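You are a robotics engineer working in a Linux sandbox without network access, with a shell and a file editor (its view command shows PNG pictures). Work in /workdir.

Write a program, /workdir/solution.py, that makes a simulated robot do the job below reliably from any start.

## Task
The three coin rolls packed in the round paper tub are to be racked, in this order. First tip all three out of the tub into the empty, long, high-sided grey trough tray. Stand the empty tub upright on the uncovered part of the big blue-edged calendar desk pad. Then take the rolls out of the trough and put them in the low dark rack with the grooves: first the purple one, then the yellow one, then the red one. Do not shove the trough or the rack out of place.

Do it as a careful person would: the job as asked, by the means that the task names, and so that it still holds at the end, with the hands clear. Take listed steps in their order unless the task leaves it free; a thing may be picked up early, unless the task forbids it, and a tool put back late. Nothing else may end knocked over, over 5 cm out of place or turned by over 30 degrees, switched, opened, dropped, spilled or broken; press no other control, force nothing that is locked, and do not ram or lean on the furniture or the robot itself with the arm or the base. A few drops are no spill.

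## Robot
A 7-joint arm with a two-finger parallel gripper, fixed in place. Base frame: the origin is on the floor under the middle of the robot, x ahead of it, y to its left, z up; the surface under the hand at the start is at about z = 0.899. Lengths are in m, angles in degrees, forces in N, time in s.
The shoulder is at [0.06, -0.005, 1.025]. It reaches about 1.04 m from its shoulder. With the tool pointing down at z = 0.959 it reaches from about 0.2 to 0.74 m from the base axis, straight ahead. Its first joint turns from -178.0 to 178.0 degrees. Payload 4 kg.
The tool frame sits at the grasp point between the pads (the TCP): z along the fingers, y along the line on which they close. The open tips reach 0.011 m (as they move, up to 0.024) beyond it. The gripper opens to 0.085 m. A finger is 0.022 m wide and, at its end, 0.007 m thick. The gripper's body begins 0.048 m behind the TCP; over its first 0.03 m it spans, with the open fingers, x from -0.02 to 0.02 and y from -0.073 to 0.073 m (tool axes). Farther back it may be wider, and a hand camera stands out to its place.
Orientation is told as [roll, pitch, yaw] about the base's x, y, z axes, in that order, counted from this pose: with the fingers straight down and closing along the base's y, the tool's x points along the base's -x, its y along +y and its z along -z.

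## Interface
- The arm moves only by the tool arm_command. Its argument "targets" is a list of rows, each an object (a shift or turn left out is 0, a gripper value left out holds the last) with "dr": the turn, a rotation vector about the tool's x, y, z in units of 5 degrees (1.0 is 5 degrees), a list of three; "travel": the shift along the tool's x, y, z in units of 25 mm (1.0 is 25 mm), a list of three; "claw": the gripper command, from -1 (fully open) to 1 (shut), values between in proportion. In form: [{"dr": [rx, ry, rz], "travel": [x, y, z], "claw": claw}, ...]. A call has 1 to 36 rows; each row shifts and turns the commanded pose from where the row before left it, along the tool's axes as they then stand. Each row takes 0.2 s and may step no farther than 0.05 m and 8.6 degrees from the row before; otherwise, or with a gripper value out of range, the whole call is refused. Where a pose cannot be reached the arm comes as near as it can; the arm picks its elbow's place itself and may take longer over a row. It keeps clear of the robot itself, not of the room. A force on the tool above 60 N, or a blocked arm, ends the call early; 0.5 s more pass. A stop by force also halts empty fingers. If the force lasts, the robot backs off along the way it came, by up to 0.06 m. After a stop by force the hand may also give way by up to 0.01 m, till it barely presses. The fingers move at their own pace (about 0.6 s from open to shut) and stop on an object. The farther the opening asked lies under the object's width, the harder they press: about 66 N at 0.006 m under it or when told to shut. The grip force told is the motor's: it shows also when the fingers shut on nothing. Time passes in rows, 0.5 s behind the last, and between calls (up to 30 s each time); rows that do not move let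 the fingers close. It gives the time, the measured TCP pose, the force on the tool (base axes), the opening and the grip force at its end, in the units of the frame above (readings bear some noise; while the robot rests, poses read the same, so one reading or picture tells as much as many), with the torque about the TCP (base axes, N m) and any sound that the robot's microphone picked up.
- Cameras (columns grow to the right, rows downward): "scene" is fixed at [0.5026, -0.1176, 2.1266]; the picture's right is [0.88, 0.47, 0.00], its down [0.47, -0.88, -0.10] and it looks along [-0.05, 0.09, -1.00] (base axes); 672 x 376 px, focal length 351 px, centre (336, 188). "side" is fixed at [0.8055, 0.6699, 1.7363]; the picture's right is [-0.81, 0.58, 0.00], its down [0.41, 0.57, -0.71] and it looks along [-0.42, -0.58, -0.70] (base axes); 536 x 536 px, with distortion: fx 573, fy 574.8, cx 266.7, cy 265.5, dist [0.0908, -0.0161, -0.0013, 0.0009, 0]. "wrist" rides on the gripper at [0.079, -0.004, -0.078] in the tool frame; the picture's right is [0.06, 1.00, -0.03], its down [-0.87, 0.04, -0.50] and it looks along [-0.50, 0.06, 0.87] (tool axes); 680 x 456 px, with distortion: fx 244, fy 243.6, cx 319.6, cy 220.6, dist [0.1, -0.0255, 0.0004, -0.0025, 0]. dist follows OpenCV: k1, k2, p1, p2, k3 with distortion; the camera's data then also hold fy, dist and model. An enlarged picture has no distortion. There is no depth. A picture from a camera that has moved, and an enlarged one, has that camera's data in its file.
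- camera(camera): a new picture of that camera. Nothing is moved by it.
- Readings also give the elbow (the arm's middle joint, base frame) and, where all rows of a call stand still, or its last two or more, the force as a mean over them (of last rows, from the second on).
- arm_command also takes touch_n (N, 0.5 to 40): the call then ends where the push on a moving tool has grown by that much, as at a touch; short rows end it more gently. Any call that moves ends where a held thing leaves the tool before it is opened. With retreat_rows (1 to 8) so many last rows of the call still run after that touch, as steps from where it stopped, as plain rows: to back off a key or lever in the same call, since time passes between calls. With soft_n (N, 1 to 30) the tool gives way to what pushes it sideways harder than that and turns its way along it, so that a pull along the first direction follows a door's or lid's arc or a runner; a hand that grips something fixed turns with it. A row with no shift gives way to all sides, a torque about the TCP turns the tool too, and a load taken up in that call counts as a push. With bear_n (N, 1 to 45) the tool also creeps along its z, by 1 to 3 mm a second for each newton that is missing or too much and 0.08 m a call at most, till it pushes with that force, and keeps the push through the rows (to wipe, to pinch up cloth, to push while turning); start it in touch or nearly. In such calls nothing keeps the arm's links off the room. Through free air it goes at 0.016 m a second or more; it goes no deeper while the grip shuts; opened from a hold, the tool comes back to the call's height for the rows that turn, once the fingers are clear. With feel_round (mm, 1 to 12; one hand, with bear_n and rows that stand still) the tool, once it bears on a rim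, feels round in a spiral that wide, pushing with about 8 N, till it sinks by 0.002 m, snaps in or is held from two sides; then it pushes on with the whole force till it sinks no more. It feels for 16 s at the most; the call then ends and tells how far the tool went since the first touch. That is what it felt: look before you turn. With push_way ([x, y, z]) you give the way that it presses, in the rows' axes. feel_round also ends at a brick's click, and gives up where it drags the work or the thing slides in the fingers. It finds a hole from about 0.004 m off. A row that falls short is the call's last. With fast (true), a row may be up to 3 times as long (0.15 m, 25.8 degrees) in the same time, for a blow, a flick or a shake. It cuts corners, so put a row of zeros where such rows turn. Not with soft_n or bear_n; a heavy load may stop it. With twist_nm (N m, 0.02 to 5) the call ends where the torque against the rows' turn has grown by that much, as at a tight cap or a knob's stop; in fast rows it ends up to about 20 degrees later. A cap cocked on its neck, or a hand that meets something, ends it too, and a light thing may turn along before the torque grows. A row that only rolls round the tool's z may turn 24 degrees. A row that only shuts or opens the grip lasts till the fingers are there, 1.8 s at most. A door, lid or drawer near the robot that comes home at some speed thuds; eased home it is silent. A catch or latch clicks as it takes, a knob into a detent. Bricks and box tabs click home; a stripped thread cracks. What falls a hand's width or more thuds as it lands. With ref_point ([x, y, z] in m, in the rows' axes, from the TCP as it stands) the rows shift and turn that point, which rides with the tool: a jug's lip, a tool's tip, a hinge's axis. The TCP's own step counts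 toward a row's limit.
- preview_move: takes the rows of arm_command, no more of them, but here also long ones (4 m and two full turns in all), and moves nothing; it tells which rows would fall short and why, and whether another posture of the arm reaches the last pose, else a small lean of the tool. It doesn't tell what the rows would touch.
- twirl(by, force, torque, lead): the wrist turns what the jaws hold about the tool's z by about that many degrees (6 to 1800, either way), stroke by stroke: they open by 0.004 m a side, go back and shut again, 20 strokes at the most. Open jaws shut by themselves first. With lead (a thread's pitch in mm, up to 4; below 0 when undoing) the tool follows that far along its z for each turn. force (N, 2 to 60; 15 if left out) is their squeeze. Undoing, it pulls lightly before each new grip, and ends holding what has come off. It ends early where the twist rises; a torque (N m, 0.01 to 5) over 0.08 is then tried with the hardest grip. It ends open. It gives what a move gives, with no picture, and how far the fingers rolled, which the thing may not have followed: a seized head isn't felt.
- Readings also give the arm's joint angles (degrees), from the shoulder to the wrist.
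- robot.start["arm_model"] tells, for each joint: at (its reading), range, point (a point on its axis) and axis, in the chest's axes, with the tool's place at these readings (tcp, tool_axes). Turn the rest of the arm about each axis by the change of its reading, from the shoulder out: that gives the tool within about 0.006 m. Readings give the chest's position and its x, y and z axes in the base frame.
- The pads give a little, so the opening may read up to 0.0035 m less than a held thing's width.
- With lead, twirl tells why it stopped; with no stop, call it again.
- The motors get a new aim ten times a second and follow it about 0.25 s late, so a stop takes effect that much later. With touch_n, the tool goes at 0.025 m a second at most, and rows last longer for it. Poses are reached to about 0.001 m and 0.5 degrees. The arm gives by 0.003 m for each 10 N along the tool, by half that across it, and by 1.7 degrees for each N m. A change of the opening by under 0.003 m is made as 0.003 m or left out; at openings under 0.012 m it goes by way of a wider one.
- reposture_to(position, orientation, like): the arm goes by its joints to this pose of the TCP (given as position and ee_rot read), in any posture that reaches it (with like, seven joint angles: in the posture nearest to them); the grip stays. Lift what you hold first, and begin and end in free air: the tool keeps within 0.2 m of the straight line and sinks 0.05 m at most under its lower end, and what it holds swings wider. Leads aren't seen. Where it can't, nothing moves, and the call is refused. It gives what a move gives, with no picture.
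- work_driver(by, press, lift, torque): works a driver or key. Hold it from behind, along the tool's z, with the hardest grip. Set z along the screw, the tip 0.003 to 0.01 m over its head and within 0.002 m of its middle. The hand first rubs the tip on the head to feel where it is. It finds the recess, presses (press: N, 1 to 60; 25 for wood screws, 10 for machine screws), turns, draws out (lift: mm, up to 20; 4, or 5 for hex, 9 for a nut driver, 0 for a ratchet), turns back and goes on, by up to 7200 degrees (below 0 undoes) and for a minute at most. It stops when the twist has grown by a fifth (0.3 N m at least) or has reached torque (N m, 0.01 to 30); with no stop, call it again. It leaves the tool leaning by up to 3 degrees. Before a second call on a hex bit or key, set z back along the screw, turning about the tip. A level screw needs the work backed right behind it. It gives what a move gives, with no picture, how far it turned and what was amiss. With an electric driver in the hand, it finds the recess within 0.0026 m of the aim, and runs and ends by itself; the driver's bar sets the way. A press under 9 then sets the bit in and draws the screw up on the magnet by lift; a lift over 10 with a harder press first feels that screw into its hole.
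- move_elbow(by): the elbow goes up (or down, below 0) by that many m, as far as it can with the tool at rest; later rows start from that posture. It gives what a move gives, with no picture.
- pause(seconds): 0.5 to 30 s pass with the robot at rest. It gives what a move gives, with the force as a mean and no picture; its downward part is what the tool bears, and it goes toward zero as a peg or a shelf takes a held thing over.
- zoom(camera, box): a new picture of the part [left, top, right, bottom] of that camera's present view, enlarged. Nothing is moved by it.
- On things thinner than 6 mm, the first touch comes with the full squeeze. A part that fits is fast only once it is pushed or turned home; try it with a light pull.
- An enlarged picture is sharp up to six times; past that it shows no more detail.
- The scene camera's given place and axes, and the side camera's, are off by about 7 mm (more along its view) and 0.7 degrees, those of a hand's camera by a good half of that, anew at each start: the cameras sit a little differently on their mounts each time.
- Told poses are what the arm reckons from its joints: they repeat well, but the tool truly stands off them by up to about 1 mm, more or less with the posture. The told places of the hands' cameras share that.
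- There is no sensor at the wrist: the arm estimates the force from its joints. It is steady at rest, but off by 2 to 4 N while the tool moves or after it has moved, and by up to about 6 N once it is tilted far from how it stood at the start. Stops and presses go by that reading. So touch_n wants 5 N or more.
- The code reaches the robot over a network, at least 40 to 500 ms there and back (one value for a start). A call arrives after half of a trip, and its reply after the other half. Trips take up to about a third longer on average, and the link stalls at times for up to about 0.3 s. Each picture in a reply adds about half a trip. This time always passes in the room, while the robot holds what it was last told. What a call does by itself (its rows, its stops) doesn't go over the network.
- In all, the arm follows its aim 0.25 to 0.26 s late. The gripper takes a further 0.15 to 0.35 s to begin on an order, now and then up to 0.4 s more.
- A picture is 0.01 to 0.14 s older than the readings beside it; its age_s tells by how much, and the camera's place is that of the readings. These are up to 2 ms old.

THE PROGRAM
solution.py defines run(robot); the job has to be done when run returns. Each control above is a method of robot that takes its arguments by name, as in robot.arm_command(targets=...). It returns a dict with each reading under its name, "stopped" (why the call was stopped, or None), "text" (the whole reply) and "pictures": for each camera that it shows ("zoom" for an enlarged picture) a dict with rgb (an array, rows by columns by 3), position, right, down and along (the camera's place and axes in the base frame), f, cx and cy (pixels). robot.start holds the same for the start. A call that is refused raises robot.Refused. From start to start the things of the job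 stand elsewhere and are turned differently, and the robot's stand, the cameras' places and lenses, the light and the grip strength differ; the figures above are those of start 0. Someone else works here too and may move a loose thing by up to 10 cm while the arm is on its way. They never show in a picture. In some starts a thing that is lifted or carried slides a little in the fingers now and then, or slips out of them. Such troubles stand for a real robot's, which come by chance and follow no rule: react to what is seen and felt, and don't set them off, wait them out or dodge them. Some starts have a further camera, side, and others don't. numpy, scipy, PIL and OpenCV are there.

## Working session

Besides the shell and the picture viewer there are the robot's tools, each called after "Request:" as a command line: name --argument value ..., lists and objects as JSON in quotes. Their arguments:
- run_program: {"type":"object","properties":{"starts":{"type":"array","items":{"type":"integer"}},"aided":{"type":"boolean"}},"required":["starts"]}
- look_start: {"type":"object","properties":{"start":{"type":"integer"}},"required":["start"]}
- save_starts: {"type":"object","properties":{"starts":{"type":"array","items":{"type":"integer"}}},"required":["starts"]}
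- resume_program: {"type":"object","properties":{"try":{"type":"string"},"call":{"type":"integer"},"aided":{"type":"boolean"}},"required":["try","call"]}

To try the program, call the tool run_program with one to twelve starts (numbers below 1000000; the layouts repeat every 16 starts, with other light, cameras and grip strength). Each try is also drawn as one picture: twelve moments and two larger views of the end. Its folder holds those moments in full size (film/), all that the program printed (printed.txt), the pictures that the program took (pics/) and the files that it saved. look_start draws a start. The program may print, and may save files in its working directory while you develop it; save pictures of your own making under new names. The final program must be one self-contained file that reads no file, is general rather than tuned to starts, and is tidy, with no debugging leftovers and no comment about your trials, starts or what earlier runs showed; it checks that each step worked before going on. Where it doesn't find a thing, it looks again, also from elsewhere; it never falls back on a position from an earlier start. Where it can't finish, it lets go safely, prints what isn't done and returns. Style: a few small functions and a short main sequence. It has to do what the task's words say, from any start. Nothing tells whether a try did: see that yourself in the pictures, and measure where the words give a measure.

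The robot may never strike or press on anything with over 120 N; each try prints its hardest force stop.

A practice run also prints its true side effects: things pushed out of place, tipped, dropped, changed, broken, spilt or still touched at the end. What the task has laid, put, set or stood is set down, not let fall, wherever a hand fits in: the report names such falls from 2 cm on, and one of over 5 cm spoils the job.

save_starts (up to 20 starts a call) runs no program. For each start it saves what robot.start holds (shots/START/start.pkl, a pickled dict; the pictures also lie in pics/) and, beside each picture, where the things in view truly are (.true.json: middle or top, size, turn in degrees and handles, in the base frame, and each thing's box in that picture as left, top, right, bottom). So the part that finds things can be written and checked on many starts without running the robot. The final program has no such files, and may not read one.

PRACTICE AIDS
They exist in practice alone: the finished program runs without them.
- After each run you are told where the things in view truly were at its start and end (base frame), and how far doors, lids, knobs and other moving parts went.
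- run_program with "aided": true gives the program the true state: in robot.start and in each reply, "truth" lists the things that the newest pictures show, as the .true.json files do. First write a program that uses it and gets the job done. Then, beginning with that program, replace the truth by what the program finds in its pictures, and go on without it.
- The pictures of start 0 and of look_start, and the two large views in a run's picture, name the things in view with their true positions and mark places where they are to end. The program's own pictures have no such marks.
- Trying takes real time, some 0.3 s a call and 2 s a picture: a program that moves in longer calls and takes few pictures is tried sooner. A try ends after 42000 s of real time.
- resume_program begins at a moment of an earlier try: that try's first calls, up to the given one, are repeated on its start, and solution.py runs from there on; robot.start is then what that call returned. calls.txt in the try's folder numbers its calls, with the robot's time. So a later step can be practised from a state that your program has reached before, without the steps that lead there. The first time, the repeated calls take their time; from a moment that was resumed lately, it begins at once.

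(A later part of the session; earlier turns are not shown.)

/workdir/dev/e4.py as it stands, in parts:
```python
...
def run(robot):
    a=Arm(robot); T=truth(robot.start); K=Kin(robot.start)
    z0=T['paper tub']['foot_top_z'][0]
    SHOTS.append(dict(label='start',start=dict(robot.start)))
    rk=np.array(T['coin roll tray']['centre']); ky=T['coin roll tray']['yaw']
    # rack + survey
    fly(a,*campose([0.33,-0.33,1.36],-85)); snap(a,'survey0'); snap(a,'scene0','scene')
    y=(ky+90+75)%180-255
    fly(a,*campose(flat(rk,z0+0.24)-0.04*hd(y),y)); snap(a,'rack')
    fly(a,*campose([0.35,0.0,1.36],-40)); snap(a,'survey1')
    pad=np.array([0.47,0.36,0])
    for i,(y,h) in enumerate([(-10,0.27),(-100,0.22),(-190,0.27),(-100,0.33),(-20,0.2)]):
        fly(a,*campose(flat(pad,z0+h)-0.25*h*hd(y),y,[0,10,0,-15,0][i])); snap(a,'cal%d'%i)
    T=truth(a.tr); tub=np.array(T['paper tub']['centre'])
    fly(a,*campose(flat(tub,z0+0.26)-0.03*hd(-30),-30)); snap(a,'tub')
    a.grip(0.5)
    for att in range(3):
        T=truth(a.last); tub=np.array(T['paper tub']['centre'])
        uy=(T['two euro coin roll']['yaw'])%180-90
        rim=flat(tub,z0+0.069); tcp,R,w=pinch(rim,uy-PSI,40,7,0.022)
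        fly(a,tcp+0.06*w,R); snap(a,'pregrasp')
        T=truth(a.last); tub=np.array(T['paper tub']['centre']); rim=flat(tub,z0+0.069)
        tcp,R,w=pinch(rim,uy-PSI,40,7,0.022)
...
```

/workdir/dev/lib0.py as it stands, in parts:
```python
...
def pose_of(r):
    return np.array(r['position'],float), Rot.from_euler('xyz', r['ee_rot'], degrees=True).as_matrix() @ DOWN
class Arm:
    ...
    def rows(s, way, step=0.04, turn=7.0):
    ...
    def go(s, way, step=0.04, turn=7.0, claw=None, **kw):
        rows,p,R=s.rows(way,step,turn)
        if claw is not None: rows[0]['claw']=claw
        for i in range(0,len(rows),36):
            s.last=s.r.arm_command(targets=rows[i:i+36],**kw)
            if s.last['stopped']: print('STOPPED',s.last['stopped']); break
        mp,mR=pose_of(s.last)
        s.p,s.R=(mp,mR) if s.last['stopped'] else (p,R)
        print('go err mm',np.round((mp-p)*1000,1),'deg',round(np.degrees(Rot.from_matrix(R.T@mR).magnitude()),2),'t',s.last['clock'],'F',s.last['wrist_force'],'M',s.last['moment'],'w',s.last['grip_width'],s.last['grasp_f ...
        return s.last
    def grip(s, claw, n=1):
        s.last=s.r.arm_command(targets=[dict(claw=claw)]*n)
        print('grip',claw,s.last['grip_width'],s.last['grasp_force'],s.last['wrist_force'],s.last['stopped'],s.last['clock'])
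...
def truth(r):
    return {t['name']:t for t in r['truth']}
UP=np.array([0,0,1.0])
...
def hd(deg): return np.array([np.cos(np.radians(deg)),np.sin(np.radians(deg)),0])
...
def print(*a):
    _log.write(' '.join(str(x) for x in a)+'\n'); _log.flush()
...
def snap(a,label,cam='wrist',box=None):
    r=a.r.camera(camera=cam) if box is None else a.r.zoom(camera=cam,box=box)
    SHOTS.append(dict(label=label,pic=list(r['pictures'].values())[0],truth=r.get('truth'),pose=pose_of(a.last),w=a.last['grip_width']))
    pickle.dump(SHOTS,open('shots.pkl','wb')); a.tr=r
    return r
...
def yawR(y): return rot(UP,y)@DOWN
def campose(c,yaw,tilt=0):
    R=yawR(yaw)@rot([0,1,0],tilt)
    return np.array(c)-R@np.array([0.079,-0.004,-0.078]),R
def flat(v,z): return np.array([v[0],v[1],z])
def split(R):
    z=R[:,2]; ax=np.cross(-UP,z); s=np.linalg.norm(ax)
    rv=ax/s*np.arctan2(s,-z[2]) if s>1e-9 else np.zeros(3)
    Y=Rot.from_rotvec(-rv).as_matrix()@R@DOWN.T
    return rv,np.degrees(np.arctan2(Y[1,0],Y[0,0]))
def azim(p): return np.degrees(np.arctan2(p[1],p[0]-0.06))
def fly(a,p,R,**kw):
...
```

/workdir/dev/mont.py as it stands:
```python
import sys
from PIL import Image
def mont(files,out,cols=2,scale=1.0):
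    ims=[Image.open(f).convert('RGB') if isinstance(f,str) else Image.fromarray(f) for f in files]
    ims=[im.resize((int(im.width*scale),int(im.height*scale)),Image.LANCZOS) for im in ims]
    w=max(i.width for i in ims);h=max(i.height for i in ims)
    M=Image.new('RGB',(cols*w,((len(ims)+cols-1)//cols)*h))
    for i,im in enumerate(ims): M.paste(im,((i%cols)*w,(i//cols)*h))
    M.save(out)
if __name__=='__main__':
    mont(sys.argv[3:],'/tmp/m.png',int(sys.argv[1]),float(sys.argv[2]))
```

```bash
cd /workdir/runs; cat > ../dev/sum.sh <<'EOF'
for d in /workdir/runs/$1*; do echo $d; grep -E "^  B|STOP" $d/log.txt | grep -v "None \[\]" | cut -c1-200; grep "^go err" $d/log.txt | awk '{split($0,a,"deg "); split(a[2],b," "); if (b[1]>1.2) print "   BIG", $0}' | cut -c1-220; done
EOF
bash ../dev/sum.sh 008
```

```text
/workdir/runs/008_start16
  B pour dir -74.0 along
  B pap(-189,127,z35 y-18 h0) two(-186,141,z17 y-12 h26) one(-194,112,z16 y-13 h23) fiv(-188,124,z34 y-12 h23) nar(0,0,z25 y-90 h48)
  B pap(-189,127,z35 y-18 h0) two(-186,141,z17 y-12 h26) one(-194,112,z16 y-13 h23) fiv(-188,124,z34 y-12 h23) nar(0,0,z25 y-90 h48)
  B pap(-189,127,z35 y-18 h0) two(-186,141,z17 y-12 h26) one(-194,112,z16 y-13 h23) fiv(-188,124,z34 y-12 h23) nar(0,0,z25 y-90 h48)
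  B pap(-189,127,z35 y-18 h0) two(-186,141,z17 y-12 h26) one(-194,112,z16 y-13 h23) fiv(-188,124,z34 y-12 h23) nar(0,0,z25 y-90 h48)
  B pap(-189,127,z35 y-18 h0) two(-186,141,z17 y-12 h26) one(-194,112,z16 y-13 h23) fiv(-188,124,z34 y-12 h23) nar(0,0,z25 y-90 h48)
  B pap(-189,127,z35 y-18 h0) two(-186,141,z17 y-12 h26) one(-194,112,z16 y-13 h23) fiv(-188,124,z34 y-12 h23) nar(0,0,z25 y-90 h48)
  B pap(-189,127,z35 y-18 h0) two(-186,141,z17 y-12 h26) one(-194,112,z16 y-13 h23) fiv(-188,124,z34 y-12 h23) nar(0,0,z25 y-90 h48)
  B pap(-189,127,z35 y-18 h0) two(-186,141,z17 y-12 h26) one(-194,112,z16 y-13 h23) fiv(-188,124,z34 y-12 h23) nar(0,0,z25 y-90 h48)
STOPPED stopped in row 16: the force on the tool passed its limit at 68 N (the readings are from after the stop); the commanded pose is now the measured one
  B pap(-189,127,z35 y-18 h0) two(-186,141,z17 y-12 h26) one(-194,112,z16 y-13 h23) fiv(-188,124,z34 y-12 h23) nar(0,0,z25 y-90 h48)
  B pap(-191,130,z35 y-20 h0) two(-186,143,z17 y-12 h26) one(-195,113,z16 y-14 h23) fiv(-189,126,z34 y-13 h23) nar(-261,-29,z25 y-68 h48)
   BIG go err mm [-10.3  72.5 -22.3] deg 75.32 t 7.9 F [-0.4, 1.0, -1.1] M [-0.19, -0.01, 0.01] w 0.0853 0.0 q [-50.7, 20.6, 1.9, 40.7, -1.2, 117.4, 71.6] []
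   BIG go err mm [-41.8   1.9 -20.7] deg 75.3 t 12.0 F [-0.3, 0.2, -0.9] M [-0.19, 0.1, -0.07] w 0.0853 0.0 q [-41.0, 25.8, 19.6, 75.2, -8.8, 79.3, -18.0] []
   BIG go err mm [ 122.  -304.2 -126.6] deg 143.62 t 15.5 F [-0.7, 0.6, -1.2] M [-0.18, 0.07, -0.07] w 0.0853 0.1 q [-35.9, 46.8, 4.6, 14.2, -3.5, 117.4, 33.7] []
   BIG go err mm [  55.5 -721.6   60.2] deg 173.22 t 16.6 F [-2.1, 1.1, -0.2] M [-0.44, -0.07, 0.05] w 0.0853 0.1 q [-36.5, 48.7, 4.5, 11.0, -3.7, 118.6, 34.4] []
   BIG go err mm [  74.7 -698.4   60.9] deg 172.91 t 20.5 F [0.1, 1.8, -1.9] M [-0.59, 0.07, 0.01] w 0.0853 0.0 q [-23.5, 36.2, 17.5, 49.3, -1.8, 88.0, -56.0] []
   BIG go err mm [  99.9 -709.6   52.7] deg 164.14 t 24.9 F [-1.3, -0.1, -1.7] M [-0.1, -0.05, 0.0] w 0.0853 0.0 q [-34.8, 49.6, -1.8, 10.9, 3.2, 116.6, -138.9] []
   BIG go err mm [  85.1 -695.3  -26.7] deg 109.33 t 26.1 F [-1.0, -0.2, -1.5] M [-0.09, -0.03, 0.11] w 0.0853 0.1 q [-35.1, 49.9, -2.3, 9.5, 2.7, 117.8, -135.8] []
   BIG go err mm [   6.8 -692.6  -21. ] deg 109.55 t 30.0 F [-0.4, 0.5, -2.0] M [-0.37, 0.04, -0.09] w 0.0853 0.1 q [-35.9, 44.1, -10.6, 51.5, 17.3, 94.2, -63.5] []
   BIG go err mm [  94.  -484.9  -68. ] deg 13.57 t 40.2 F [0.0, 0.9, -1.9] M [-0.5, 0.08, 0.09] w 0.0853 0.0 q [-25.7, 63.3, -31.9, 10.8, 39.4, 117.4, 175.3] []
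   BIG go err mm [  86.  -491.   -46.9] deg 13.39 t 44.6 F [-0.7, 0.5, -1.8] M [-0.17, -0.17, -0.06] w 0.0212 0.0 q [-75.1, 31.8, -60.2, 103.0, 56.0, 38.3, 139.2] []
   BIG go err mm [  81.7 -491.6  -46.8] deg 13.46 t 45.7 F [-0.7, 0.5, -1.0] M [-0.12, -0.21, 0.02] w 0.0212 0.0 q [-73.7, 32.3, -57.3, 105.4, 59.0, 35.2, 136.0] []
   BIG go err mm [  73.3 -495.7  -45.3] deg 13.33 t 48.0 F [-1.3, -0.6, 2.8] M [-0.27, -0.14, 0.12] w 0.0212 0.0 q [-70.0, 33.3, -50.5, 109.8, 66.7, 28.7, 127.9] []
   BIG go err mm [  87.2 -490.   -48.8] deg 13.33 t 51.0 F [-0.6, 0.8, -1.8] M [-0.55, -0.1, -0.13] w 0.0 46.4 q [-73.6, 31.1, -59.4, 102.7, 55.2, 38.5, 138.8] []
   BIG go err mm [  95.5 -492.   -18.4] deg 13.38 t 54.5 F [-0.2, 0.3, -5.8] M [-0.93, 0.2, 0.01] w 0.0 47.3 q [-41.3, 37.7, -25.3, 81.7, 66.0, 77.9, 71.0] []
   BIG go err mm [  83.5 -442.1   10.3] deg 44.48 t 57.5 F [-0.3, -0.1, -3.8] M [-0.36, 0.53, 0.08] w 0.0 47.0 q [-38.7, 62.5, -11.2, 14.8, 38.5, 117.5, 121.8] []
   BIG go err mm [  81.2 -436.9   14.2] deg 50.47 t 59.2 F [0.7, 0.6, -3.3] M [-0.48, 0.5, 0.0] w 0.0 47.2 q [-34.3, 63.3, 31.9, 13.1, 0.5, 117.6, 128.8] []
   BIG go err mm [  78.7 -437.6   11.3] deg 53.98 t 60.5 F [-1.0, 1.0, -3.3] M [-0.5, 0.21, 0.01] w 0.0 46.6 q [-34.7, 63.2, 31.3, 13.6, 0.2, 117.9, 129.2] []
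   BIG go err mm [  75.4 -440.9    6.6] deg 57.17 t 61.9 F [-1.1, 1.4, -2.7] M [-0.52, 0.15, 0.07] w 0.0 47.0 q [-34.5, 62.4, 30.8, 16.7, 0.0, 116.8, 129.8] []
   BIG go err mm [  73.6 -444.     2.9] deg 60.38 t 63.4 F [0.0, 0.8, -2.5] M [-0.45, 0.22, 0.05] w 0.0 47.0 q [-35.7, 61.8, 23.2, 18.2, 5.8, 116.8, 129.0] []
   BIG go err mm [ 7.38e+01 -4.49e+02  3.00e-01] deg 64.3 t 64.6 F [-0.7, 1.1, -2.8] M [-0.39, 0.05, 0.07] w 0.0 46.8 q [-35.9, 61.5, 22.8, 19.0, 5.4, 116.8, 129.3] []
   BIG go err mm [  70.4 -450.7   -3.8] deg 69.51 t 66.1 F [-0.6, 0.3, -1.6] M [-0.16, 0.22, 0.16] w 0.0 46.3 q [-35.4, 61.6, 27.7, 20.1, 0.7, 117.0, 130.9] []
   BIG go err mm [  68.3 -452.1   -5.8] deg 75.68 t 67.7 F [0.0, -0.5, -2.8] M [-0.25, 0.3, -0.05] w 0.0 46.7 q [-37.5, 61.1, 17.4, 20.8, 8.1, 117.2, 129.7] []
   BIG go err mm [  59.5 -417.4  -33.5] deg 74.39 t 69.1 F [-0.4, -0.1, -2.7] M [-0.26, 0.4, -0.17] w 0.0 46.8 q [-34.4, 55.1, 17.0, 32.4, 8.2, 114.0, 126.9] []
   BIG go err mm [  62.7 -469.9  -49.6] deg 44.84 t 73.8 F [-1.3, -0.6, -2.4] M [-0.94, -0.26, 0.33] w 0.0 46.7 q [16.9, 52.3, 46.6, 128.0, 106.0, 47.1, -24.3] []
   BIG go err mm [  0.9   0.8 -23.3] deg 1.86 t 78.5 F [-0.4, 1.1, -3.0] M [-0.57, -0.11, 0.08] w 0.0 0.1 q [70.2, 46.6, 10.1, 56.4, 28.2, 99.5, 50.3] []
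   BIG go err mm [  0.1  -1.3 -22.9] deg 1.81 t 81.6 F [-0.2, 0.0, -3.6] M [-0.54, -0.11, 0.19] w 0.0 0.0 q [71.0, 49.2, 11.2, 62.8, 26.6, 91.6, 46.1] []
   BIG go err mm [  0.4   0.6 -23. ] deg 1.68 t 84.1 F [0.1, 1.1, -2.8] M [-0.61, -0.14, 0.13] w 0.0209 0.1 q [70.7, 46.0, 11.2, 54.6, 27.8, 101.2, 51.9] []
   BIG go err mm [  0.7   1.7 -22. ] deg 1.41 t 88.0 F [-1.2, 1.0, -2.2] M [-0.19, 0.0, -0.07] w 0.0853 0.0 q [37.5, 42.1, -8.7, 42.8, 6.7, 96.5, 106.8] []
   BIG go err mm [ -0.6   1.5 -12.3] deg 1.62 t 93.2 F [-0.5, 0.9, -0.4] M [-0.23, -0.06, 0.08] w 0.0853 0.0 q [27.1, -11.3, 14.9, 116.9, 4.2, 64.6, 2.2] []
   BIG go err mm [-0.9  0.9 -9. ] deg 1.69 t 94.8 F [0.3, 0.6, 0.0] M [-0.16, 0.16, -0.02] w 0.0853 0.0 q [19.4, -6.4, 33.5, 111.8, 0.2, 64.8, 30.1] []
```

```bash
cd /workdir/dev; python3 - <<'EOF'
s=open('lib0.py').read()
s=s.replace("""        if claw is not None: rows[0]['claw']=claw
""","""        if claw is not None: rows[0]['claw']=claw
        pv=s.r.preview_move(targets=rows[:36])
        if 'would fall short' in pv['text']: print('  B PREVIEW',pv['text'],np.round(p,3)); raise SystemExit
""")
s=s.replace("""        s.p,s.R=(mp,mR) if s.last['stopped'] else (p,R)
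""","""        s.p,s.R=(mp,mR) if s.last['stopped'] else (p,R)
        if np.linalg.norm(mp-p)>0.006 and not s.last['stopped']: print('  B SHORT',s.last['text'][:600]); raise SystemExit
""")
open('lib0.py','w').write(s)
s=open('e4.py').read()
s=s.replace("campose([0.33,-0.33,1.36],-85)","campose([0.33,-0.3,1.23],-85)").replace("campose([0.35,0.0,1.36],-40)","campose([0.35,0.0,1.25],-40)")
s=s.replace("""    y=(ky+90+75)%180-255
    fly(a,*campose(flat(rk,z0+0.24)-0.04*hd(y),y)); snap(a,'rack')""","""    y=azim(rk)-25; d=np.linalg.norm(rk[:2]-[0.06,0])
    fly(a,*campose(flat([0.06,0],z0+0.22)+hd(azim(rk))*min(d-0.07,0.5),y)); snap(a,'rack')""")
s=s.replace("[(-10,0.27),(-100,0.22),(-190,0.27),(-100,0.33),(-20,0.2)]","[(-10,0.25),(-70,0.2),(-140,0.25),(-190,0.2),(-100,0.28)]").replace("[0,10,0,-15,0][i]","[0,10,0,-15,0][i]").replace("pad=np.array([0.47,0.36,0])","pad=np.array([0.45,0.34,0])")
s=s.replace("""    T=truth(a.tr); tub=np.array(T['paper tub']['centre'])
""","""    if 'side' in robot.start['pictures'] and GEO:
        c=robot.start['pictures']['side']; P=np.array([0.45,0.34,z0+0.1]); v=P-c['position']; yy=np.degrees(np.arctan2(v[1],v[0]))
        for y in (yy,yy+90):
            fly(a,P,yawR(y))
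            px=c['f']*(v@c['right'])/(v@c['along'])+c['cx']; py=c['f']*(v@c['down'])/(v@c['along'])+c['cy']
            for g in (0.3,-0.65):
                a.grip(g); snap(a,'geo','side',[int(px-85),int(py-130),int(px+85),int(py+40)])
        a.grip(-1)
    T=truth(robot.start); tub=np.array(T['paper tub']['centre'])
""")
s="GEO=True\n"+s
open('e4.py','w').write(s)
EOF
cat lib0.py e4.py > ../solution.py
```

```text
(no output)
```

Request:
run_program --starts '[16]' --aided true

```text
start 16: the program ran to its end; ended at 107 s after 98 calls; force stops 0; side effects: none; picture: runs/009_start16/film.png
truly, at the start (base frame, m): paper tub middle [0.472, 0.217, 0.934], turned -92.0 degrees; narrow tray middle [0.402, 0.0, 0.924], turned 16.0 degrees; desk pad top [0.463, 0.399, 0.902], turned -88.0 degrees; two euro coin roll middle [0.487, 0.218, 0.916], turned 94.0 degrees; coin roll tray middle [0.441, -0.396, 0.908], turned 87.0 degrees; one euro coin roll middle [0.457, 0.218, 0.915], turned -87.0 degrees; five cent coin roll middle [0.47, 0.216, 0.933], turned -86.0 degrees; equals key middle [0.584, -0.162, 0.919], slid to -0.0 (shut 0.0, open 0.002); comma key middle [0.583, -0.134, 0.919], slid to -0.0 (shut 0.0, open 0.002); plus key middle [0.585, -0.19, 0.919], slid to -0.0 (shut 0.0, open 0.002); zero key middle [0.582, -0.106, 0.919], slid to -0.0 (shut 0.0, open 0.002); player card middle [0.558, 0.021, 0.947], turned -99.0 degrees; three key middle [0.61, -0.161, 0.919], slid to -0.0 (shut 0.0, open 0.002); two key middle [0.609, -0.133, 0.919], slid to -0.0 (shut 0.0, open 0.002); minus key middle [0.611, -0.189, 0.919], slid to -0.0 (shut 0.0, open 0.002); one key middle [0.608, -0.105, 0.919], slid to -0.0 (shut 0.0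, open 0.002)
truly, at the end (base frame, m): paper tub middle [0.464, 0.398, 0.937], turned -126.0 degrees; narrow tray middle [0.403, -0.001, 0.924], turned 16.0 degrees; desk pad top [0.463, 0.399, 0.902], turned -88.0 degrees; two euro coin roll middle [0.423, -0.087, 0.916], turned 16.0 degrees; coin roll tray middle [0.441, -0.396, 0.908], turned 87.0 degrees; one euro coin roll middle [0.42, -0.115, 0.915], turned -164.0 degrees; five cent coin roll middle [0.43, -0.135, 0.914], turned -164.0 degrees; player card middle [0.558, 0.021, 0.947], turned -99.0 degrees; zero key middle [0.582, -0.106, 0.919], slid to -0.0 (shut 0.0, open 0.002); comma key middle [0.583, -0.134, 0.919], slid to -0.0 (shut 0.0, open 0.002); player card middle [0.594, 0.015, 0.947], turned -99.0 degrees; equals key middle [0.584, -0.162, 0.919], slid to -0.0 (shut 0.0, open 0.002); one key middle [0.608, -0.105, 0.919], slid to -0.0 (shut 0.0, open 0.002); plus key middle [0.585, -0.19, 0.919], slid to -0.0 (shut 0.0, open 0.002); two key middle [0.609, -0.133, 0.919], slid to -0.0 (shut 0.0, open 0.002); three key middle [0.61, -0.161, 0.919], slid to -0.0 (shut 0.0, open 0.002)
truly, parts that move: equals key slides from 0 (shut) to 2 (open) mm: -0 at the start, -0 to -0 on the way, -0 at the end; comma key slides from 0 (shut) to 2 (open) mm: -0 at the start, -0 to -0 on the way, -0 at the end; plus key slides from 0 (shut) to 2 (open) mm: -0 at the start, -0 to -0 on the way, -0 at the end; zero key slides from 0 (shut) to 2 (open) mm: -0 at the start, -0 to -0 on the way, -0 at the end; three key slides from 0 (shut) to 2 (open) mm: -0 at the start, -0 to -0 on the way, -0 at the end; two key slides from 0 (shut) to 2 (open) mm: -0 at the start, -0 to -0 on the way, -0 at the end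; minus key slides from 0 (shut) to 2 (open) mm: -0 at the start, -0 to -0 on the way, -0 at the end; one key slides from 0 (shut) to 2 (open) mm: -0 at the start, -0 to -0 on the way, -0 at the end
```

```bash
bash /workdir/dev/sum.sh 009 | head -24
```

```text
/workdir/runs/009_start16
  B pour dir -74.0 along
  B pap(-13,1,z71 y87 h76) two(-25,1,z48 y88 h31) one(-32,3,z72 y88 h30) fiv(-2,0,z54 y87 h29) nar(0,0,z25 y-90 h48)
  B pap(-12,1,z71 y88 h83) two(-27,0,z50 y89 h29) one(-31,2,z74 y89 h27) fiv(-3,-1,z53 y88 h30) nar(0,0,z25 y-90 h48)
  B pap(-19,1,z74 y88 h88) two(-34,0,z54 y89 h31) one(-32,3,z78 y89 h28) fiv(-9,0,z55 y89 h33) nar(0,0,z25 y-90 h48)
  B pap(-28,1,z78 y89 h94) two(-8,0,z51 y88 h35) one(57,-9,z16 y85 h30) fiv(81,-4,z15 y85 h26) nar(0,0,z25 y-90 h48)
  B pap(-40,1,z79 y89 h98) two(89,-3,z17 y-90 h36) one(115,-14,z16 y-90 h32) fiv(137,-10,z15 y-90 h22) nar(1,0,z25 y-90 h48)
  B pap(-49,0,z84 y-90 h103) two(89,-3,z17 y-90 h36) one(115,-14,z16 y-90 h32) fiv(137,-10,z15 y-90 h22) nar(1,0,z25 y-90 h48)
  B pap(-57,1,z90 y-89 h110) two(89,-3,z17 y-90 h36) one(115,-14,z16 y-90 h32) fiv(137,-10,z15 y-90 h22) nar(1,0,z25 y-90 h48)
  B pap(-64,0,z96 y-88 h118) two(89,-3,z17 y-90 h36) one(115,-14,z16 y-90 h32) fiv(137,-10,z15 y-90 h22) nar(1,0,z25 y-90 h48)
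  B pap(-49,1,z102 y84 h3) two(89,-3,z17 y-90 h36) one(115,-14,z16 y-90 h32) fiv(137,-10,z15 y-90 h22) nar(1,0,z25 y-90 h48)
  B pap(-365,169,z38 y-52 h0) two(89,-3,z17 y-90 h36) one(115,-14,z16 y-90 h32) fiv(137,-10,z15 y-90 h22) nar(1,0,z25 y-90 h48)
```

```bash
cd /workdir/dev; cat > common.py <<'EOF'
import numpy as np, cv2, pickle, glob, sys
from mont import mont
def load(run): return pickle.load(open(glob.glob(f'/workdir/runs/{run}/shots.pkl')[0],'rb'))
def project(pic,P):
    A=np.array([pic['right'],pic['down'],pic['along']]); X=(np.asarray(P)-pic['position'])@A.T
    x,y=X[...,0]/X[...,2],X[...,1]/X[...,2]
    k1,k2,p1,p2,_=pic.get('dist',np.zeros(5)); r=x*x+y*y; g=1+k1*r+k2*r*r
    return np.stack([pic['f']*(x*g+2*p1*x*y+p2*(r+2*x*x))+pic['cx'],pic.get('fy',pic['f'])*(y*g+p1*(r+2*y*y)+2*p2*x*y)+pic['cy']],-1)
EOF
python3 - <<'EOF'
from common import *
S=load('009_start16'); ims=[]
print([s['label'] for s in S])
for s in S:
    if s['label']!='geo': continue
    im=np.ascontiguousarray((255*(s['pic']['rgb']/255.)**0.6).astype(np.uint8)); p,R=s['pose']
    ims.append(im)
mont(ims,'/tmp/m.png',4,0.8)
EOF
```

```text
['start', 'survey0', 'scene0', 'rack', 'survey1', 'cal0', 'cal1', 'cal2', 'cal3', 'cal4', 'geo', 'geo', 'geo', 'geo', 'tub', 'pregrasp', 'held', 'heldscene', 'over', 'overscene', 'poured', 'tubset', 'trough0', 'trough1', 'sceneend']
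```

View /tmp/m.png

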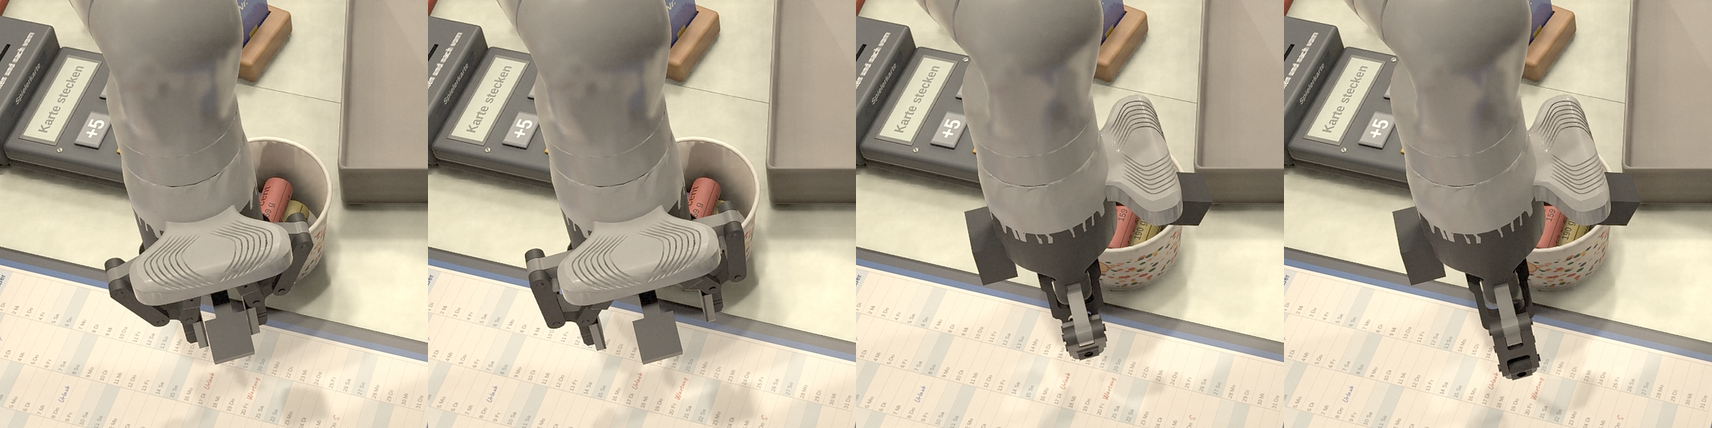

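```bash
cd /workdir/dev; cat > e5.py <<'EOF'
def run(robot):
    a=Arm(robot); c=robot.start['pictures']['scene']
    P=np.array([0.55,-0.25,1.12])
    fly(a,[0.45,-0.1,1.15],yawR(-90))
    z=hd(20); 
    for x in (-hd(110),UP):
        if x[2]==0: x=-x
        R=np.c_[x,np.cross(z,x),z]
        P=np.array([0.72,0.3,1.15])
        a.go([(P,R)])
        v=P-0.08*z-c['position']
        px=c['f']*(v@c['right'])/(v@c['along'])+c['cx']; py=c['f']*(v@c['down'])/(v@c['along'])+c['cy']
        for g in (0.3,-0.65):
            a.grip(g); snap(a,'geo','scene',[int(px-100),int(py-56),int(px+100),int(py+56)])
EOF
cat lib0.py e5.py > ../solution.py
```

```text
(no output)
```

Request:
run_program --starts '[8]'

```text
start 8: the program crashed; ended at 15 s after 7 calls; force stops 0; side effects: none; picture: runs/010_start8/film.png
truly, at the start (base frame, m): paper tub middle [0.501, 0.171, 0.942], turned -106.0 degrees; narrow tray middle [0.415, -0.054, 0.932], turned -168.0 degrees; desk pad top [0.49, 0.355, 0.91], turned -89.0 degrees; two euro coin roll middle [0.514, 0.168, 0.924], turned 74.0 degrees; coin roll tray middle [0.385, -0.404, 0.916], turned -68.0 degrees; one euro coin roll middle [0.488, 0.175, 0.923], turned 74.0 degrees; five cent coin roll middle [0.499, 0.172, 0.942], turned -106.0 degrees; player card middle [0.573, -0.061, 0.955], turned -78.0 degrees; player card middle [0.608, -0.054, 0.955], turned -78.0 degrees; player card middle [0.643, -0.047, 0.955], turned -78.0 degrees; zero key middle [0.599, -0.152, 0.927], slid to -0.0 (shut 0.0, open 0.002); comma key middle [0.599, -0.18, 0.927], slid to -0.0 (shut 0.0, open 0.002); ok key middle [0.625, 0.07, 0.941], slid to -0.0 (shut 0.0, open 0.002); one key middle [0.625, -0.152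, 0.927], slid to -0.0 (shut 0.0, open 0.002); card rack middle [0.641, -0.047, 0.92], turned -78.0 degrees; equals key middle [0.599, -0.208, 0.927], slid to -0.0 (shut 0.0, open 0.002)
truly, at the end (base frame, m): paper tub middle [0.501, 0.171, 0.942], turned -106.0 degrees; narrow tray middle [0.415, -0.054, 0.932], turned -168.0 degrees; desk pad top [0.49, 0.355, 0.91], turned -89.0 degrees; two euro coin roll middle [0.514, 0.168, 0.924], turned 74.0 degrees; coin roll tray middle [0.385, -0.404, 0.916], turned -68.0 degrees; one euro coin roll middle [0.488, 0.175, 0.923], turned 74.0 degrees; five cent coin roll middle [0.499, 0.172, 0.942], turned -106.0 degrees; plus five key middle [0.662, 0.123, 0.941], slid to -0.0 (shut 0.0, open 0.002); fifty cent coin roll middle [0.879, 0.37, 0.919], turned -28.0 degrees; pay out key middle [0.624, 0.122, 0.941], slid to -0.0 (shut 0.0, open 0.002); card terminal middle [0.693, 0.097, 0.935], turned -89.0 degrees; plus ten key middle [0.663, 0.071, 0.941], slid to -0.0 (shut 0.0, open 0.002); ok key middle [0.625, 0.07, 0.941], slid to -0.0 (shut 0.0, open 0.002); desk pad middle [0.528, 0.53, 0.909], turned -89.0 degrees; player card middle [0.714, -0.032, 0.955], turned -78.0 degrees; card terminal cord middle [0.957, 0.092, 0.914]
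truly, parts that move: zero key slides from 0 (shut) to 2 (open) mm: -0 at the start, -0 to -0 on the way, -0 at the end; comma key slides from 0 (shut) to 2 (open) mm: -0 at the start, -0 to -0 on the way, -0 at the end; ok key slides from 0 (shut) to 2 (open) mm: -0 at the start, -0 to -0 on the way, -0 at the end; one key slides from 0 (shut) to 2 (open) mm: -0 at the start, -0 to -0 on the way, -0 at the end; equals key slides from 0 (shut) to 2 (open) mm: -0 at the start, -0 to -0 on the way, -0 at the end; two key slides from 0 (shut) to 2 (open) mm: -0 at the start, -0 to -0 on the way, -0 at the end; plus key slides from 0 (shut) to 2 (open) mm: -0 at the start, -0 to -0 on the way, -0 at the end; plus five key slides from 0 (shut) to 2 (open) mm: -0 at the start, -0 to -0 on the way, -0 at the end
Traceback (most recent call last):
  File "solution.py", line 139, in run
    a.grip(g); snap(a,'geo','scene',[int(px-100),int(py-56),int(px+100),int(py+56)])
               ~~~~^^^^^^^^^^^^^^^^^^^^^^^^^^^^^^^^^^^^^^^^^^^^^^^^^^^^^^^^^^^^^^^^^
  File "solution.py", line 96, in snap
    r=a.r.camera(camera=cam) if box is None else a.r.zoom(camera=cam,box=box)
                                                 ~~~~~~~~^^^^^^^^^^^^^^^^^^^^
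Refused: 385 is not a number from 0 to 376
```

```bash
cd /workdir/dev; bash sum.sh 010; python3 - <<'EOF'
from common import *
S=load('010_start8'); ims=[]
for i,s in enumerate(S):
    p,R=s['pose']; ax=R[:,0] if i<2 else R[:,1]
    zz=np.arange(-0.22,0.05,0.0004); aa=np.arange(-0.11,0.11,0.0004)
    P=p+zz[None,:,None]*R[:,2]+aa[:,None,None]*ax
    uv=project(s['pic'],P).astype(np.float32)
    im=cv2.remap((255*(s['pic']['rgb']/255.)**0.6).astype(np.uint8),uv[...,0],uv[...,1],cv2.INTER_CUBIC)
    for z in np.arange(-0.2,0.05,0.02):
        for q in np.arange(-0.1,0.11,0.02):
            cv2.drawMarker(im,(int(round((z+0.22)/0.0004)),int(round((q+0.11)/0.0004))),(255,0,0) if abs(z)<1e-6 or abs(q)<1e-6 else (0,200,0),cv2.MARKER_CROSS,5)
    ims.append(im)
mont(ims[1:],'/tmp/m.png',3,0.9)
EOF
```

```text
/workdir/runs/010_start8Traceback (most recent call last):
  File "<stdin>", line 2, in <module>
  File "/workdir/dev/common.py", line 3, in load
    def load(run): return pickle.load(open(glob.glob(f'/workdir/runs/{run}/shots.pkl')[0],'rb'))
                                           ~~~~~~~~~~~~~~~~~~~~~~~~~~~~~~~~~~~~~~~~~~~^^^
IndexError: list index out of range
```

View /tmp/m.png

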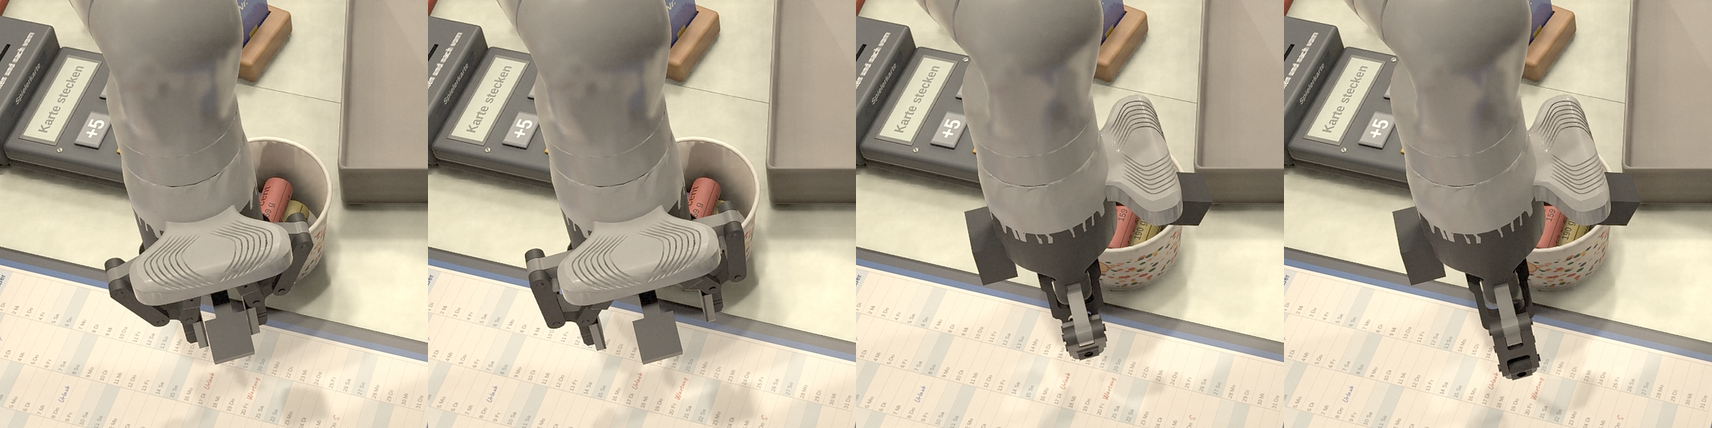

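```bash
cd /workdir/dev; sed -i 's/\[int(px-100),int(py-56),int(px+100),int(py+56)\]/[int(px-90),int(min(py,305)-70),int(px+90),int(min(py,305)+70)]/; s/P=np.array(\[0.72,0.3,1.15\])/P=np.array([0.66,0.33,1.12])/' e5.py; cat lib0.py e5.py > ../solution.py; cat > geo.py <<'EOF'
from common import *
S=load('011_start8'); ims=[]
for i,s in enumerate(S):
    p,R=s['pose']; ax=R[:,0] if i<2 else R[:,1]
    zz=np.arange(-0.2,0.04,0.0004); aa=np.arange(-0.11,0.11,0.0004)
    P=p+zz[None,:,None]*R[:,2]+aa[:,None,None]*ax
    uv=project(s['pic'],P).astype(np.float32)
    im=cv2.remap((255*(s['pic']['rgb']/255.)**0.6).astype(np.uint8),uv[...,0],uv[...,1],cv2.INTER_CUBIC)
    for z in np.arange(-0.2,0.05,0.02):
        for q in np.arange(-0.1,0.11,0.02):
            cv2.drawMarker(im,(int(round((z+0.2)/0.0004)),int(round((q+0.11)/0.0004))),(255,0,0) if abs(z)<1e-6 or abs(q)<1e-6 else (0,200,0),cv2.MARKER_CROSS,5)
    ims.append(im)
mont(ims[1:],'/tmp/m.png',3,1)
EOF
```

```text
(no output)
```

Request:
run_program --starts '[8]' --aided true

```text
start 8: the program ran to its end; ended at 27 s after 15 calls; force stops 0; side effects: none; picture: runs/011_start8/film.png
truly, at the start (base frame, m): paper tub middle [0.501, 0.171, 0.942], turned -106.0 degrees; narrow tray middle [0.415, -0.054, 0.932], turned -168.0 degrees; desk pad top [0.49, 0.355, 0.91], turned -89.0 degrees; two euro coin roll middle [0.514, 0.168, 0.924], turned 74.0 degrees; coin roll tray middle [0.385, -0.404, 0.916], turned -68.0 degrees; one euro coin roll middle [0.488, 0.175, 0.923], turned 74.0 degrees; five cent coin roll middle [0.499, 0.172, 0.942], turned -106.0 degrees; player card middle [0.573, -0.061, 0.955], turned -78.0 degrees; player card middle [0.608, -0.054, 0.955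], turned -78.0 degrees; player card middle [0.643, -0.047, 0.955], turned -78.0 degrees; zero key middle [0.599, -0.152, 0.927], slid to -0.0 (shut 0.0, open 0.002); comma key middle [0.599, -0.18, 0.927], slid to -0.0 (shut 0.0, open 0.002); ok key middle [0.625, 0.07, 0.941], slid to -0.0 (shut 0.0, open 0.002); one key middle [0.625, -0.152, 0.927], slid to -0.0 (shut 0.0, open 0.002); card rack middle [0.641, -0.047, 0.92], turned -78.0 degrees; equals key middle [0.599, -0.208, 0.927], slid to -0.0 (shut 0.0, open 0.002)
truly, at the end (base frame, m): paper tub middle [0.501, 0.171, 0.942], turned -106.0 degrees; narrow tray middle [0.415, -0.054, 0.932], turned -168.0 degrees; desk pad top [0.49, 0.355, 0.91], turned -89.0 degrees; two euro coin roll middle [0.514, 0.168, 0.924], turned 74.0 degrees; coin roll tray middle [0.385, -0.404, 0.916], turned -68.0 degrees; one euro coin roll middle [0.488, 0.175, 0.923], turned 74.0 degrees; five cent coin roll middle [0.499, 0.172, 0.942], turned -106.0 degrees; plus five key middle [0.662, 0.123, 0.941], slid to -0.0 (shut 0.0, open 0.002); pay out key middle [0.624, 0.122, 0.941], slid to -0.0 (shut 0.0, open 0.002); fifty cent coin roll middle [0.879, 0.37, 0.919], turned -28.0 degrees; card terminal middle [0.693, 0.097, 0.935], turned -89.0 degrees; plus ten key middle [0.663, 0.071, 0.941], slid to -0.0 (shut 0.0, open 0.002); ok key middle [0.625, 0.07, 0.941], slid to -0.0 (shut 0.0, open 0.002); desk pad middle [0.528, 0.53, 0.909], turned -89.0 degrees; flat file middle [0.609, 0.614, 0.914], turned -92.0 degrees; cash form middle [0.611, 0.625, 0.916], its own corners [[0.467, 0.736, 0.916], [0.458, 0.527, 0.915], [0.755, 0.514, 0.915], [0.764, 0.724, 0.916]], 100% lying open
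truly, parts that move: zero key slides from 0 (shut) to 2 (open) mm: -0 at the start, -0 to -0 on the way, -0 at the end; comma key slides from 0 (shut) to 2 (open) mm: -0 at the start, -0 to -0 on the way, -0 at the end; ok key slides from 0 (shut) to 2 (open) mm: -0 at the start, -0 to -0 on the way, -0 at the end; one key slides from 0 (shut) to 2 (open) mm: -0 at the start, -0 to -0 on the way, -0 at the end; equals key slides from 0 (shut) to 2 (open) mm: -0 at the start, -0 to -0 on the way, -0 at the end; two key slides from 0 (shut) to 2 (open) mm: -0 at the start, -0 to -0 on the way, -0 at the end; plus key slides from 0 (shut) to 2 (open) mm: -0 at the start, -0 to -0 on the way, -0 at the end; plus five key slides from 0 (shut) to 2 (open) mm: -0 at the start, -0 to -0 on the way, -0 at the end
```

```bash
cd /workdir/dev; bash sum.sh 011; python3 geo.py
```

```text
/workdir/runs/011_start8
```

View /tmp/m.png

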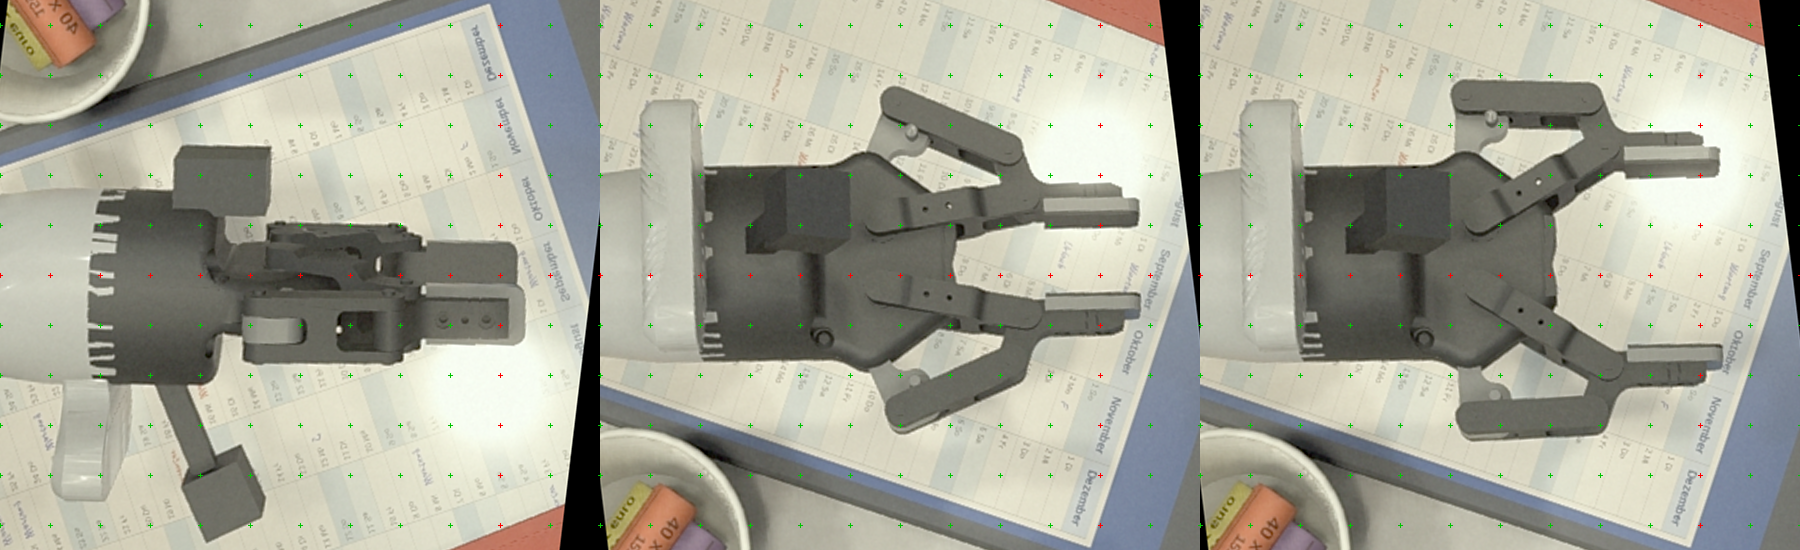

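```bash
cd /workdir/dev; cat > e6.py <<'EOF'
def tipz(w): return 0.011+np.sqrt(0.0575**2-(w/2-0.0057)**2)-0.044
def run(robot):
    a=Arm(robot); T=truth(robot.start); z0=T['paper tub']['foot_top_z'][0]
    tr=np.array(T['narrow tray']['centre']); ty=T['narrow tray']['yaw']
    a.grip(-0.65); w=a.last['grip_width']
    R=yawR(ty-90)
    fly(a,flat(tr,z0+0.12),R); snap(a,'x')
    for k,s in enumerate((12,25,33,39,43)):
        T=truth(a.last); tr=np.array(T['narrow tray']['centre']); n=hd(T['narrow tray']['yaw'])*(-1)**k
        p=flat(tr,z0+0.049-s/1000+tipz(w))
        a.go([(p,R)],step=0.02)
        r=a.go([(p+0.028*n,R)],step=0.005)
        t2=np.array(truth(r)['narrow tray']['centre'])
        print('  B s',s,'thickness',round(1000*((t2-pose_of(r)[0])@n+0.0685-w/2),1),'moved',(t2-tr)@n,r['wrist_force'])
        a.go([(p,R)])
    a.grip(1)
    def touch(p,R,h):
        a.go([(flat(p,z0+h+0.024+0.012),R)])
        r=a.go([(flat(p,z0+h+0.024-0.012),R)],step=0.003,touch_n=6)
        z=r['position'][2]-0.024-z0; a.go([(flat(p,z0+0.1),R)])
        return round(z*1000,1),r['wrist_force'][2]
    print('  B trough floor',touch(tr,R,0.004))
    rk=np.array(T['coin roll tray']['centre']); ky=(T['coin roll tray']['yaw'])%180; R=yawR(ky-180)
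    fly(a,flat(rk,z0+0.1),R)
    print('  B rib',touch(rk,R,0.012),'groove',touch(rk+0.0185*hd(ky),R,0.004),'rim',touch(rk+0.149*hd(ky),R,0.018),'counter',touch(rk+0.185*hd(ky),R,0.0))
EOF
cat lib0.py e6.py > ../solution.py
```

```text
(no output)
```

Request:
run_program --starts '[13]' --aided true

```text
start 13: the program ran to its end; ended at 56 s after 68 calls; force stops 0; side effects: none; picture: runs/012_start13/film.png
truly, at the start (base frame, m): paper tub middle [0.447, 0.193, 0.931], turned -99.0 degrees; narrow tray middle [0.439, -0.039, 0.921], turned 1.0 degrees; desk pad top [0.442, 0.385, 0.899], turned -87.0 degrees; two euro coin roll middle [0.462, 0.191, 0.913], turned 81.0 degrees; coin roll tray middle [0.443, -0.43, 0.905], turned 80.0 degrees; one euro coin roll middle [0.43, 0.195, 0.912], turned 77.0 degrees; five cent coin roll middle [0.444, 0.194, 0.93], turned -101.0 degrees; comma key middle [0.577, -0.144, 0.916], slid to -0.0 (shut 0.0, open 0.002); equals key middle [0.579, -0.172, 0.916], slid to -0.0 (shut 0.0, open 0.002); zero key middle [0.575, -0.116, 0.916], slid to -0.0 (shut 0.0, open 0.002); plus key middle [0.58, -0.2, 0.916], slid to -0.0 (shut 0.0, open 0.002); player card middle [0.581, -0.009, 0.944], turned -87.0 degrees; two key middle [0.603, -0.142, 0.916], slid to -0.0 (shut 0.0, open 0.002); three key middle [0.605, -0.17, 0.916], slid to -0.0 (shut 0.0, open 0.002); one key middle [0.601, -0.114, 0.916], slid to -0.0 (shut 0.0, open 0.002); minus key middle [0.606, -0.198, 0.916], slid to -0.0 (shut 0.0, open 0.002)
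truly, at the end (base frame, m): paper tub middle [0.447, 0.193, 0.931], turned -99.0 degrees; narrow tray middle [0.47, -0.038, 0.921], turned -1.0 degrees; desk pad top [0.442, 0.385, 0.899], turned -87.0 degrees; two euro coin roll middle [0.462, 0.191, 0.913], turned 81.0 degrees; coin roll tray middle [0.445, -0.431, 0.905], turned 80.0 degrees; one euro coin roll middle [0.43, 0.195, 0.912], turned 77.0 degrees; five cent coin roll middle [0.444, 0.194, 0.93], turned -101.0 degrees; plus key middle [0.58, -0.2, 0.916], slid to -0.0 (shut 0.0, open 0.002); equals key middle [0.579, -0.172, 0.916], slid to -0.0 (shut 0.0, open 0.002); minus key middle [0.606, -0.198, 0.916], slid to -0.0 (shut 0.0, open 0.002); comma key middle [0.577, -0.144, 0.916], slid to -0.0 (shut 0.0, open 0.002); three key middle [0.605, -0.17, 0.916], slid to -0.0 (shut 0.0, open 0.002); ten euro banknote middle [0.616, -0.265, 0.901], its own corners [[0.556, -0.303, 0.901], [0.682, -0.293, 0.901], [0.677, -0.226, 0.901], [0.55, -0.237, 0.901]], 100% lying open; times key middle [0.632, -0.197, 0.916], slid to -0.0 (shut 0.0, open 0.002); zero key middle [0.575, -0.116, 0.916], slid to -0.0 (shut 0.0, open 0.002); two key middle [0.603, -0.142, 0.916], slid to -0.0 (shut 0.0, open 0.002)
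truly, parts that move: comma key slides from 0 (shut) to 2 (open) mm: -0 at the start, -0 to -0 on the way, -0 at the end; equals key slides from 0 (shut) to 2 (open) mm: -0 at the start, -0 to -0 on the way, -0 at the end; zero key slides from 0 (shut) to 2 (open) mm: -0 at the start, -0 to -0 on the way, -0 at the end; plus key slides from 0 (shut) to 2 (open) mm: -0 at the start, -0 to -0 on the way, -0 at the end; two key slides from 0 (shut) to 2 (open) mm: -0 at the start, -0 to -0 on the way, -0 at the end; three key slides from 0 (shut) to 2 (open) mm: -0 at the start, -0 to -0 on the way, -0 at the end; one key slides from 0 (shut) to 2 (open) mm: -0 at the start, -0 to -0 on the way, -0 at the end; minus key slides from 0 (shut) to 2 (open) mm: -0 at the start, -0 to -0 on the way, -0 at the end
```

```bash
cd /workdir/dev; bash sum.sh 012 | grep -v STOPPED
```

```text
/workdir/runs/012_start13
  B s 12 thickness 14.6 moved 0.009998476951563922 [0.8, 1.0, 1.0]
  B s 25 thickness 13.5 moved 0.007998781561251138 [0.8, -1.0, 1.0]
  B s 33 thickness 14.7 moved 0.009998476951563922 [-0.5, -1.1, 0.7]
  B s 39 thickness 15.3 moved 0.010015929358001207 [1.4, 1.2, 3.0]
  B s 43 thickness 23.4 moved 0.01903201102084602 [0.7, 0.8, 2.5]
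  B trough floor (4.3, 1.8)
  B rib (12.3, 2.5) groove (4.1, 1.1) rim (18.3, 1.4) counter (0.2, -0.5)
```

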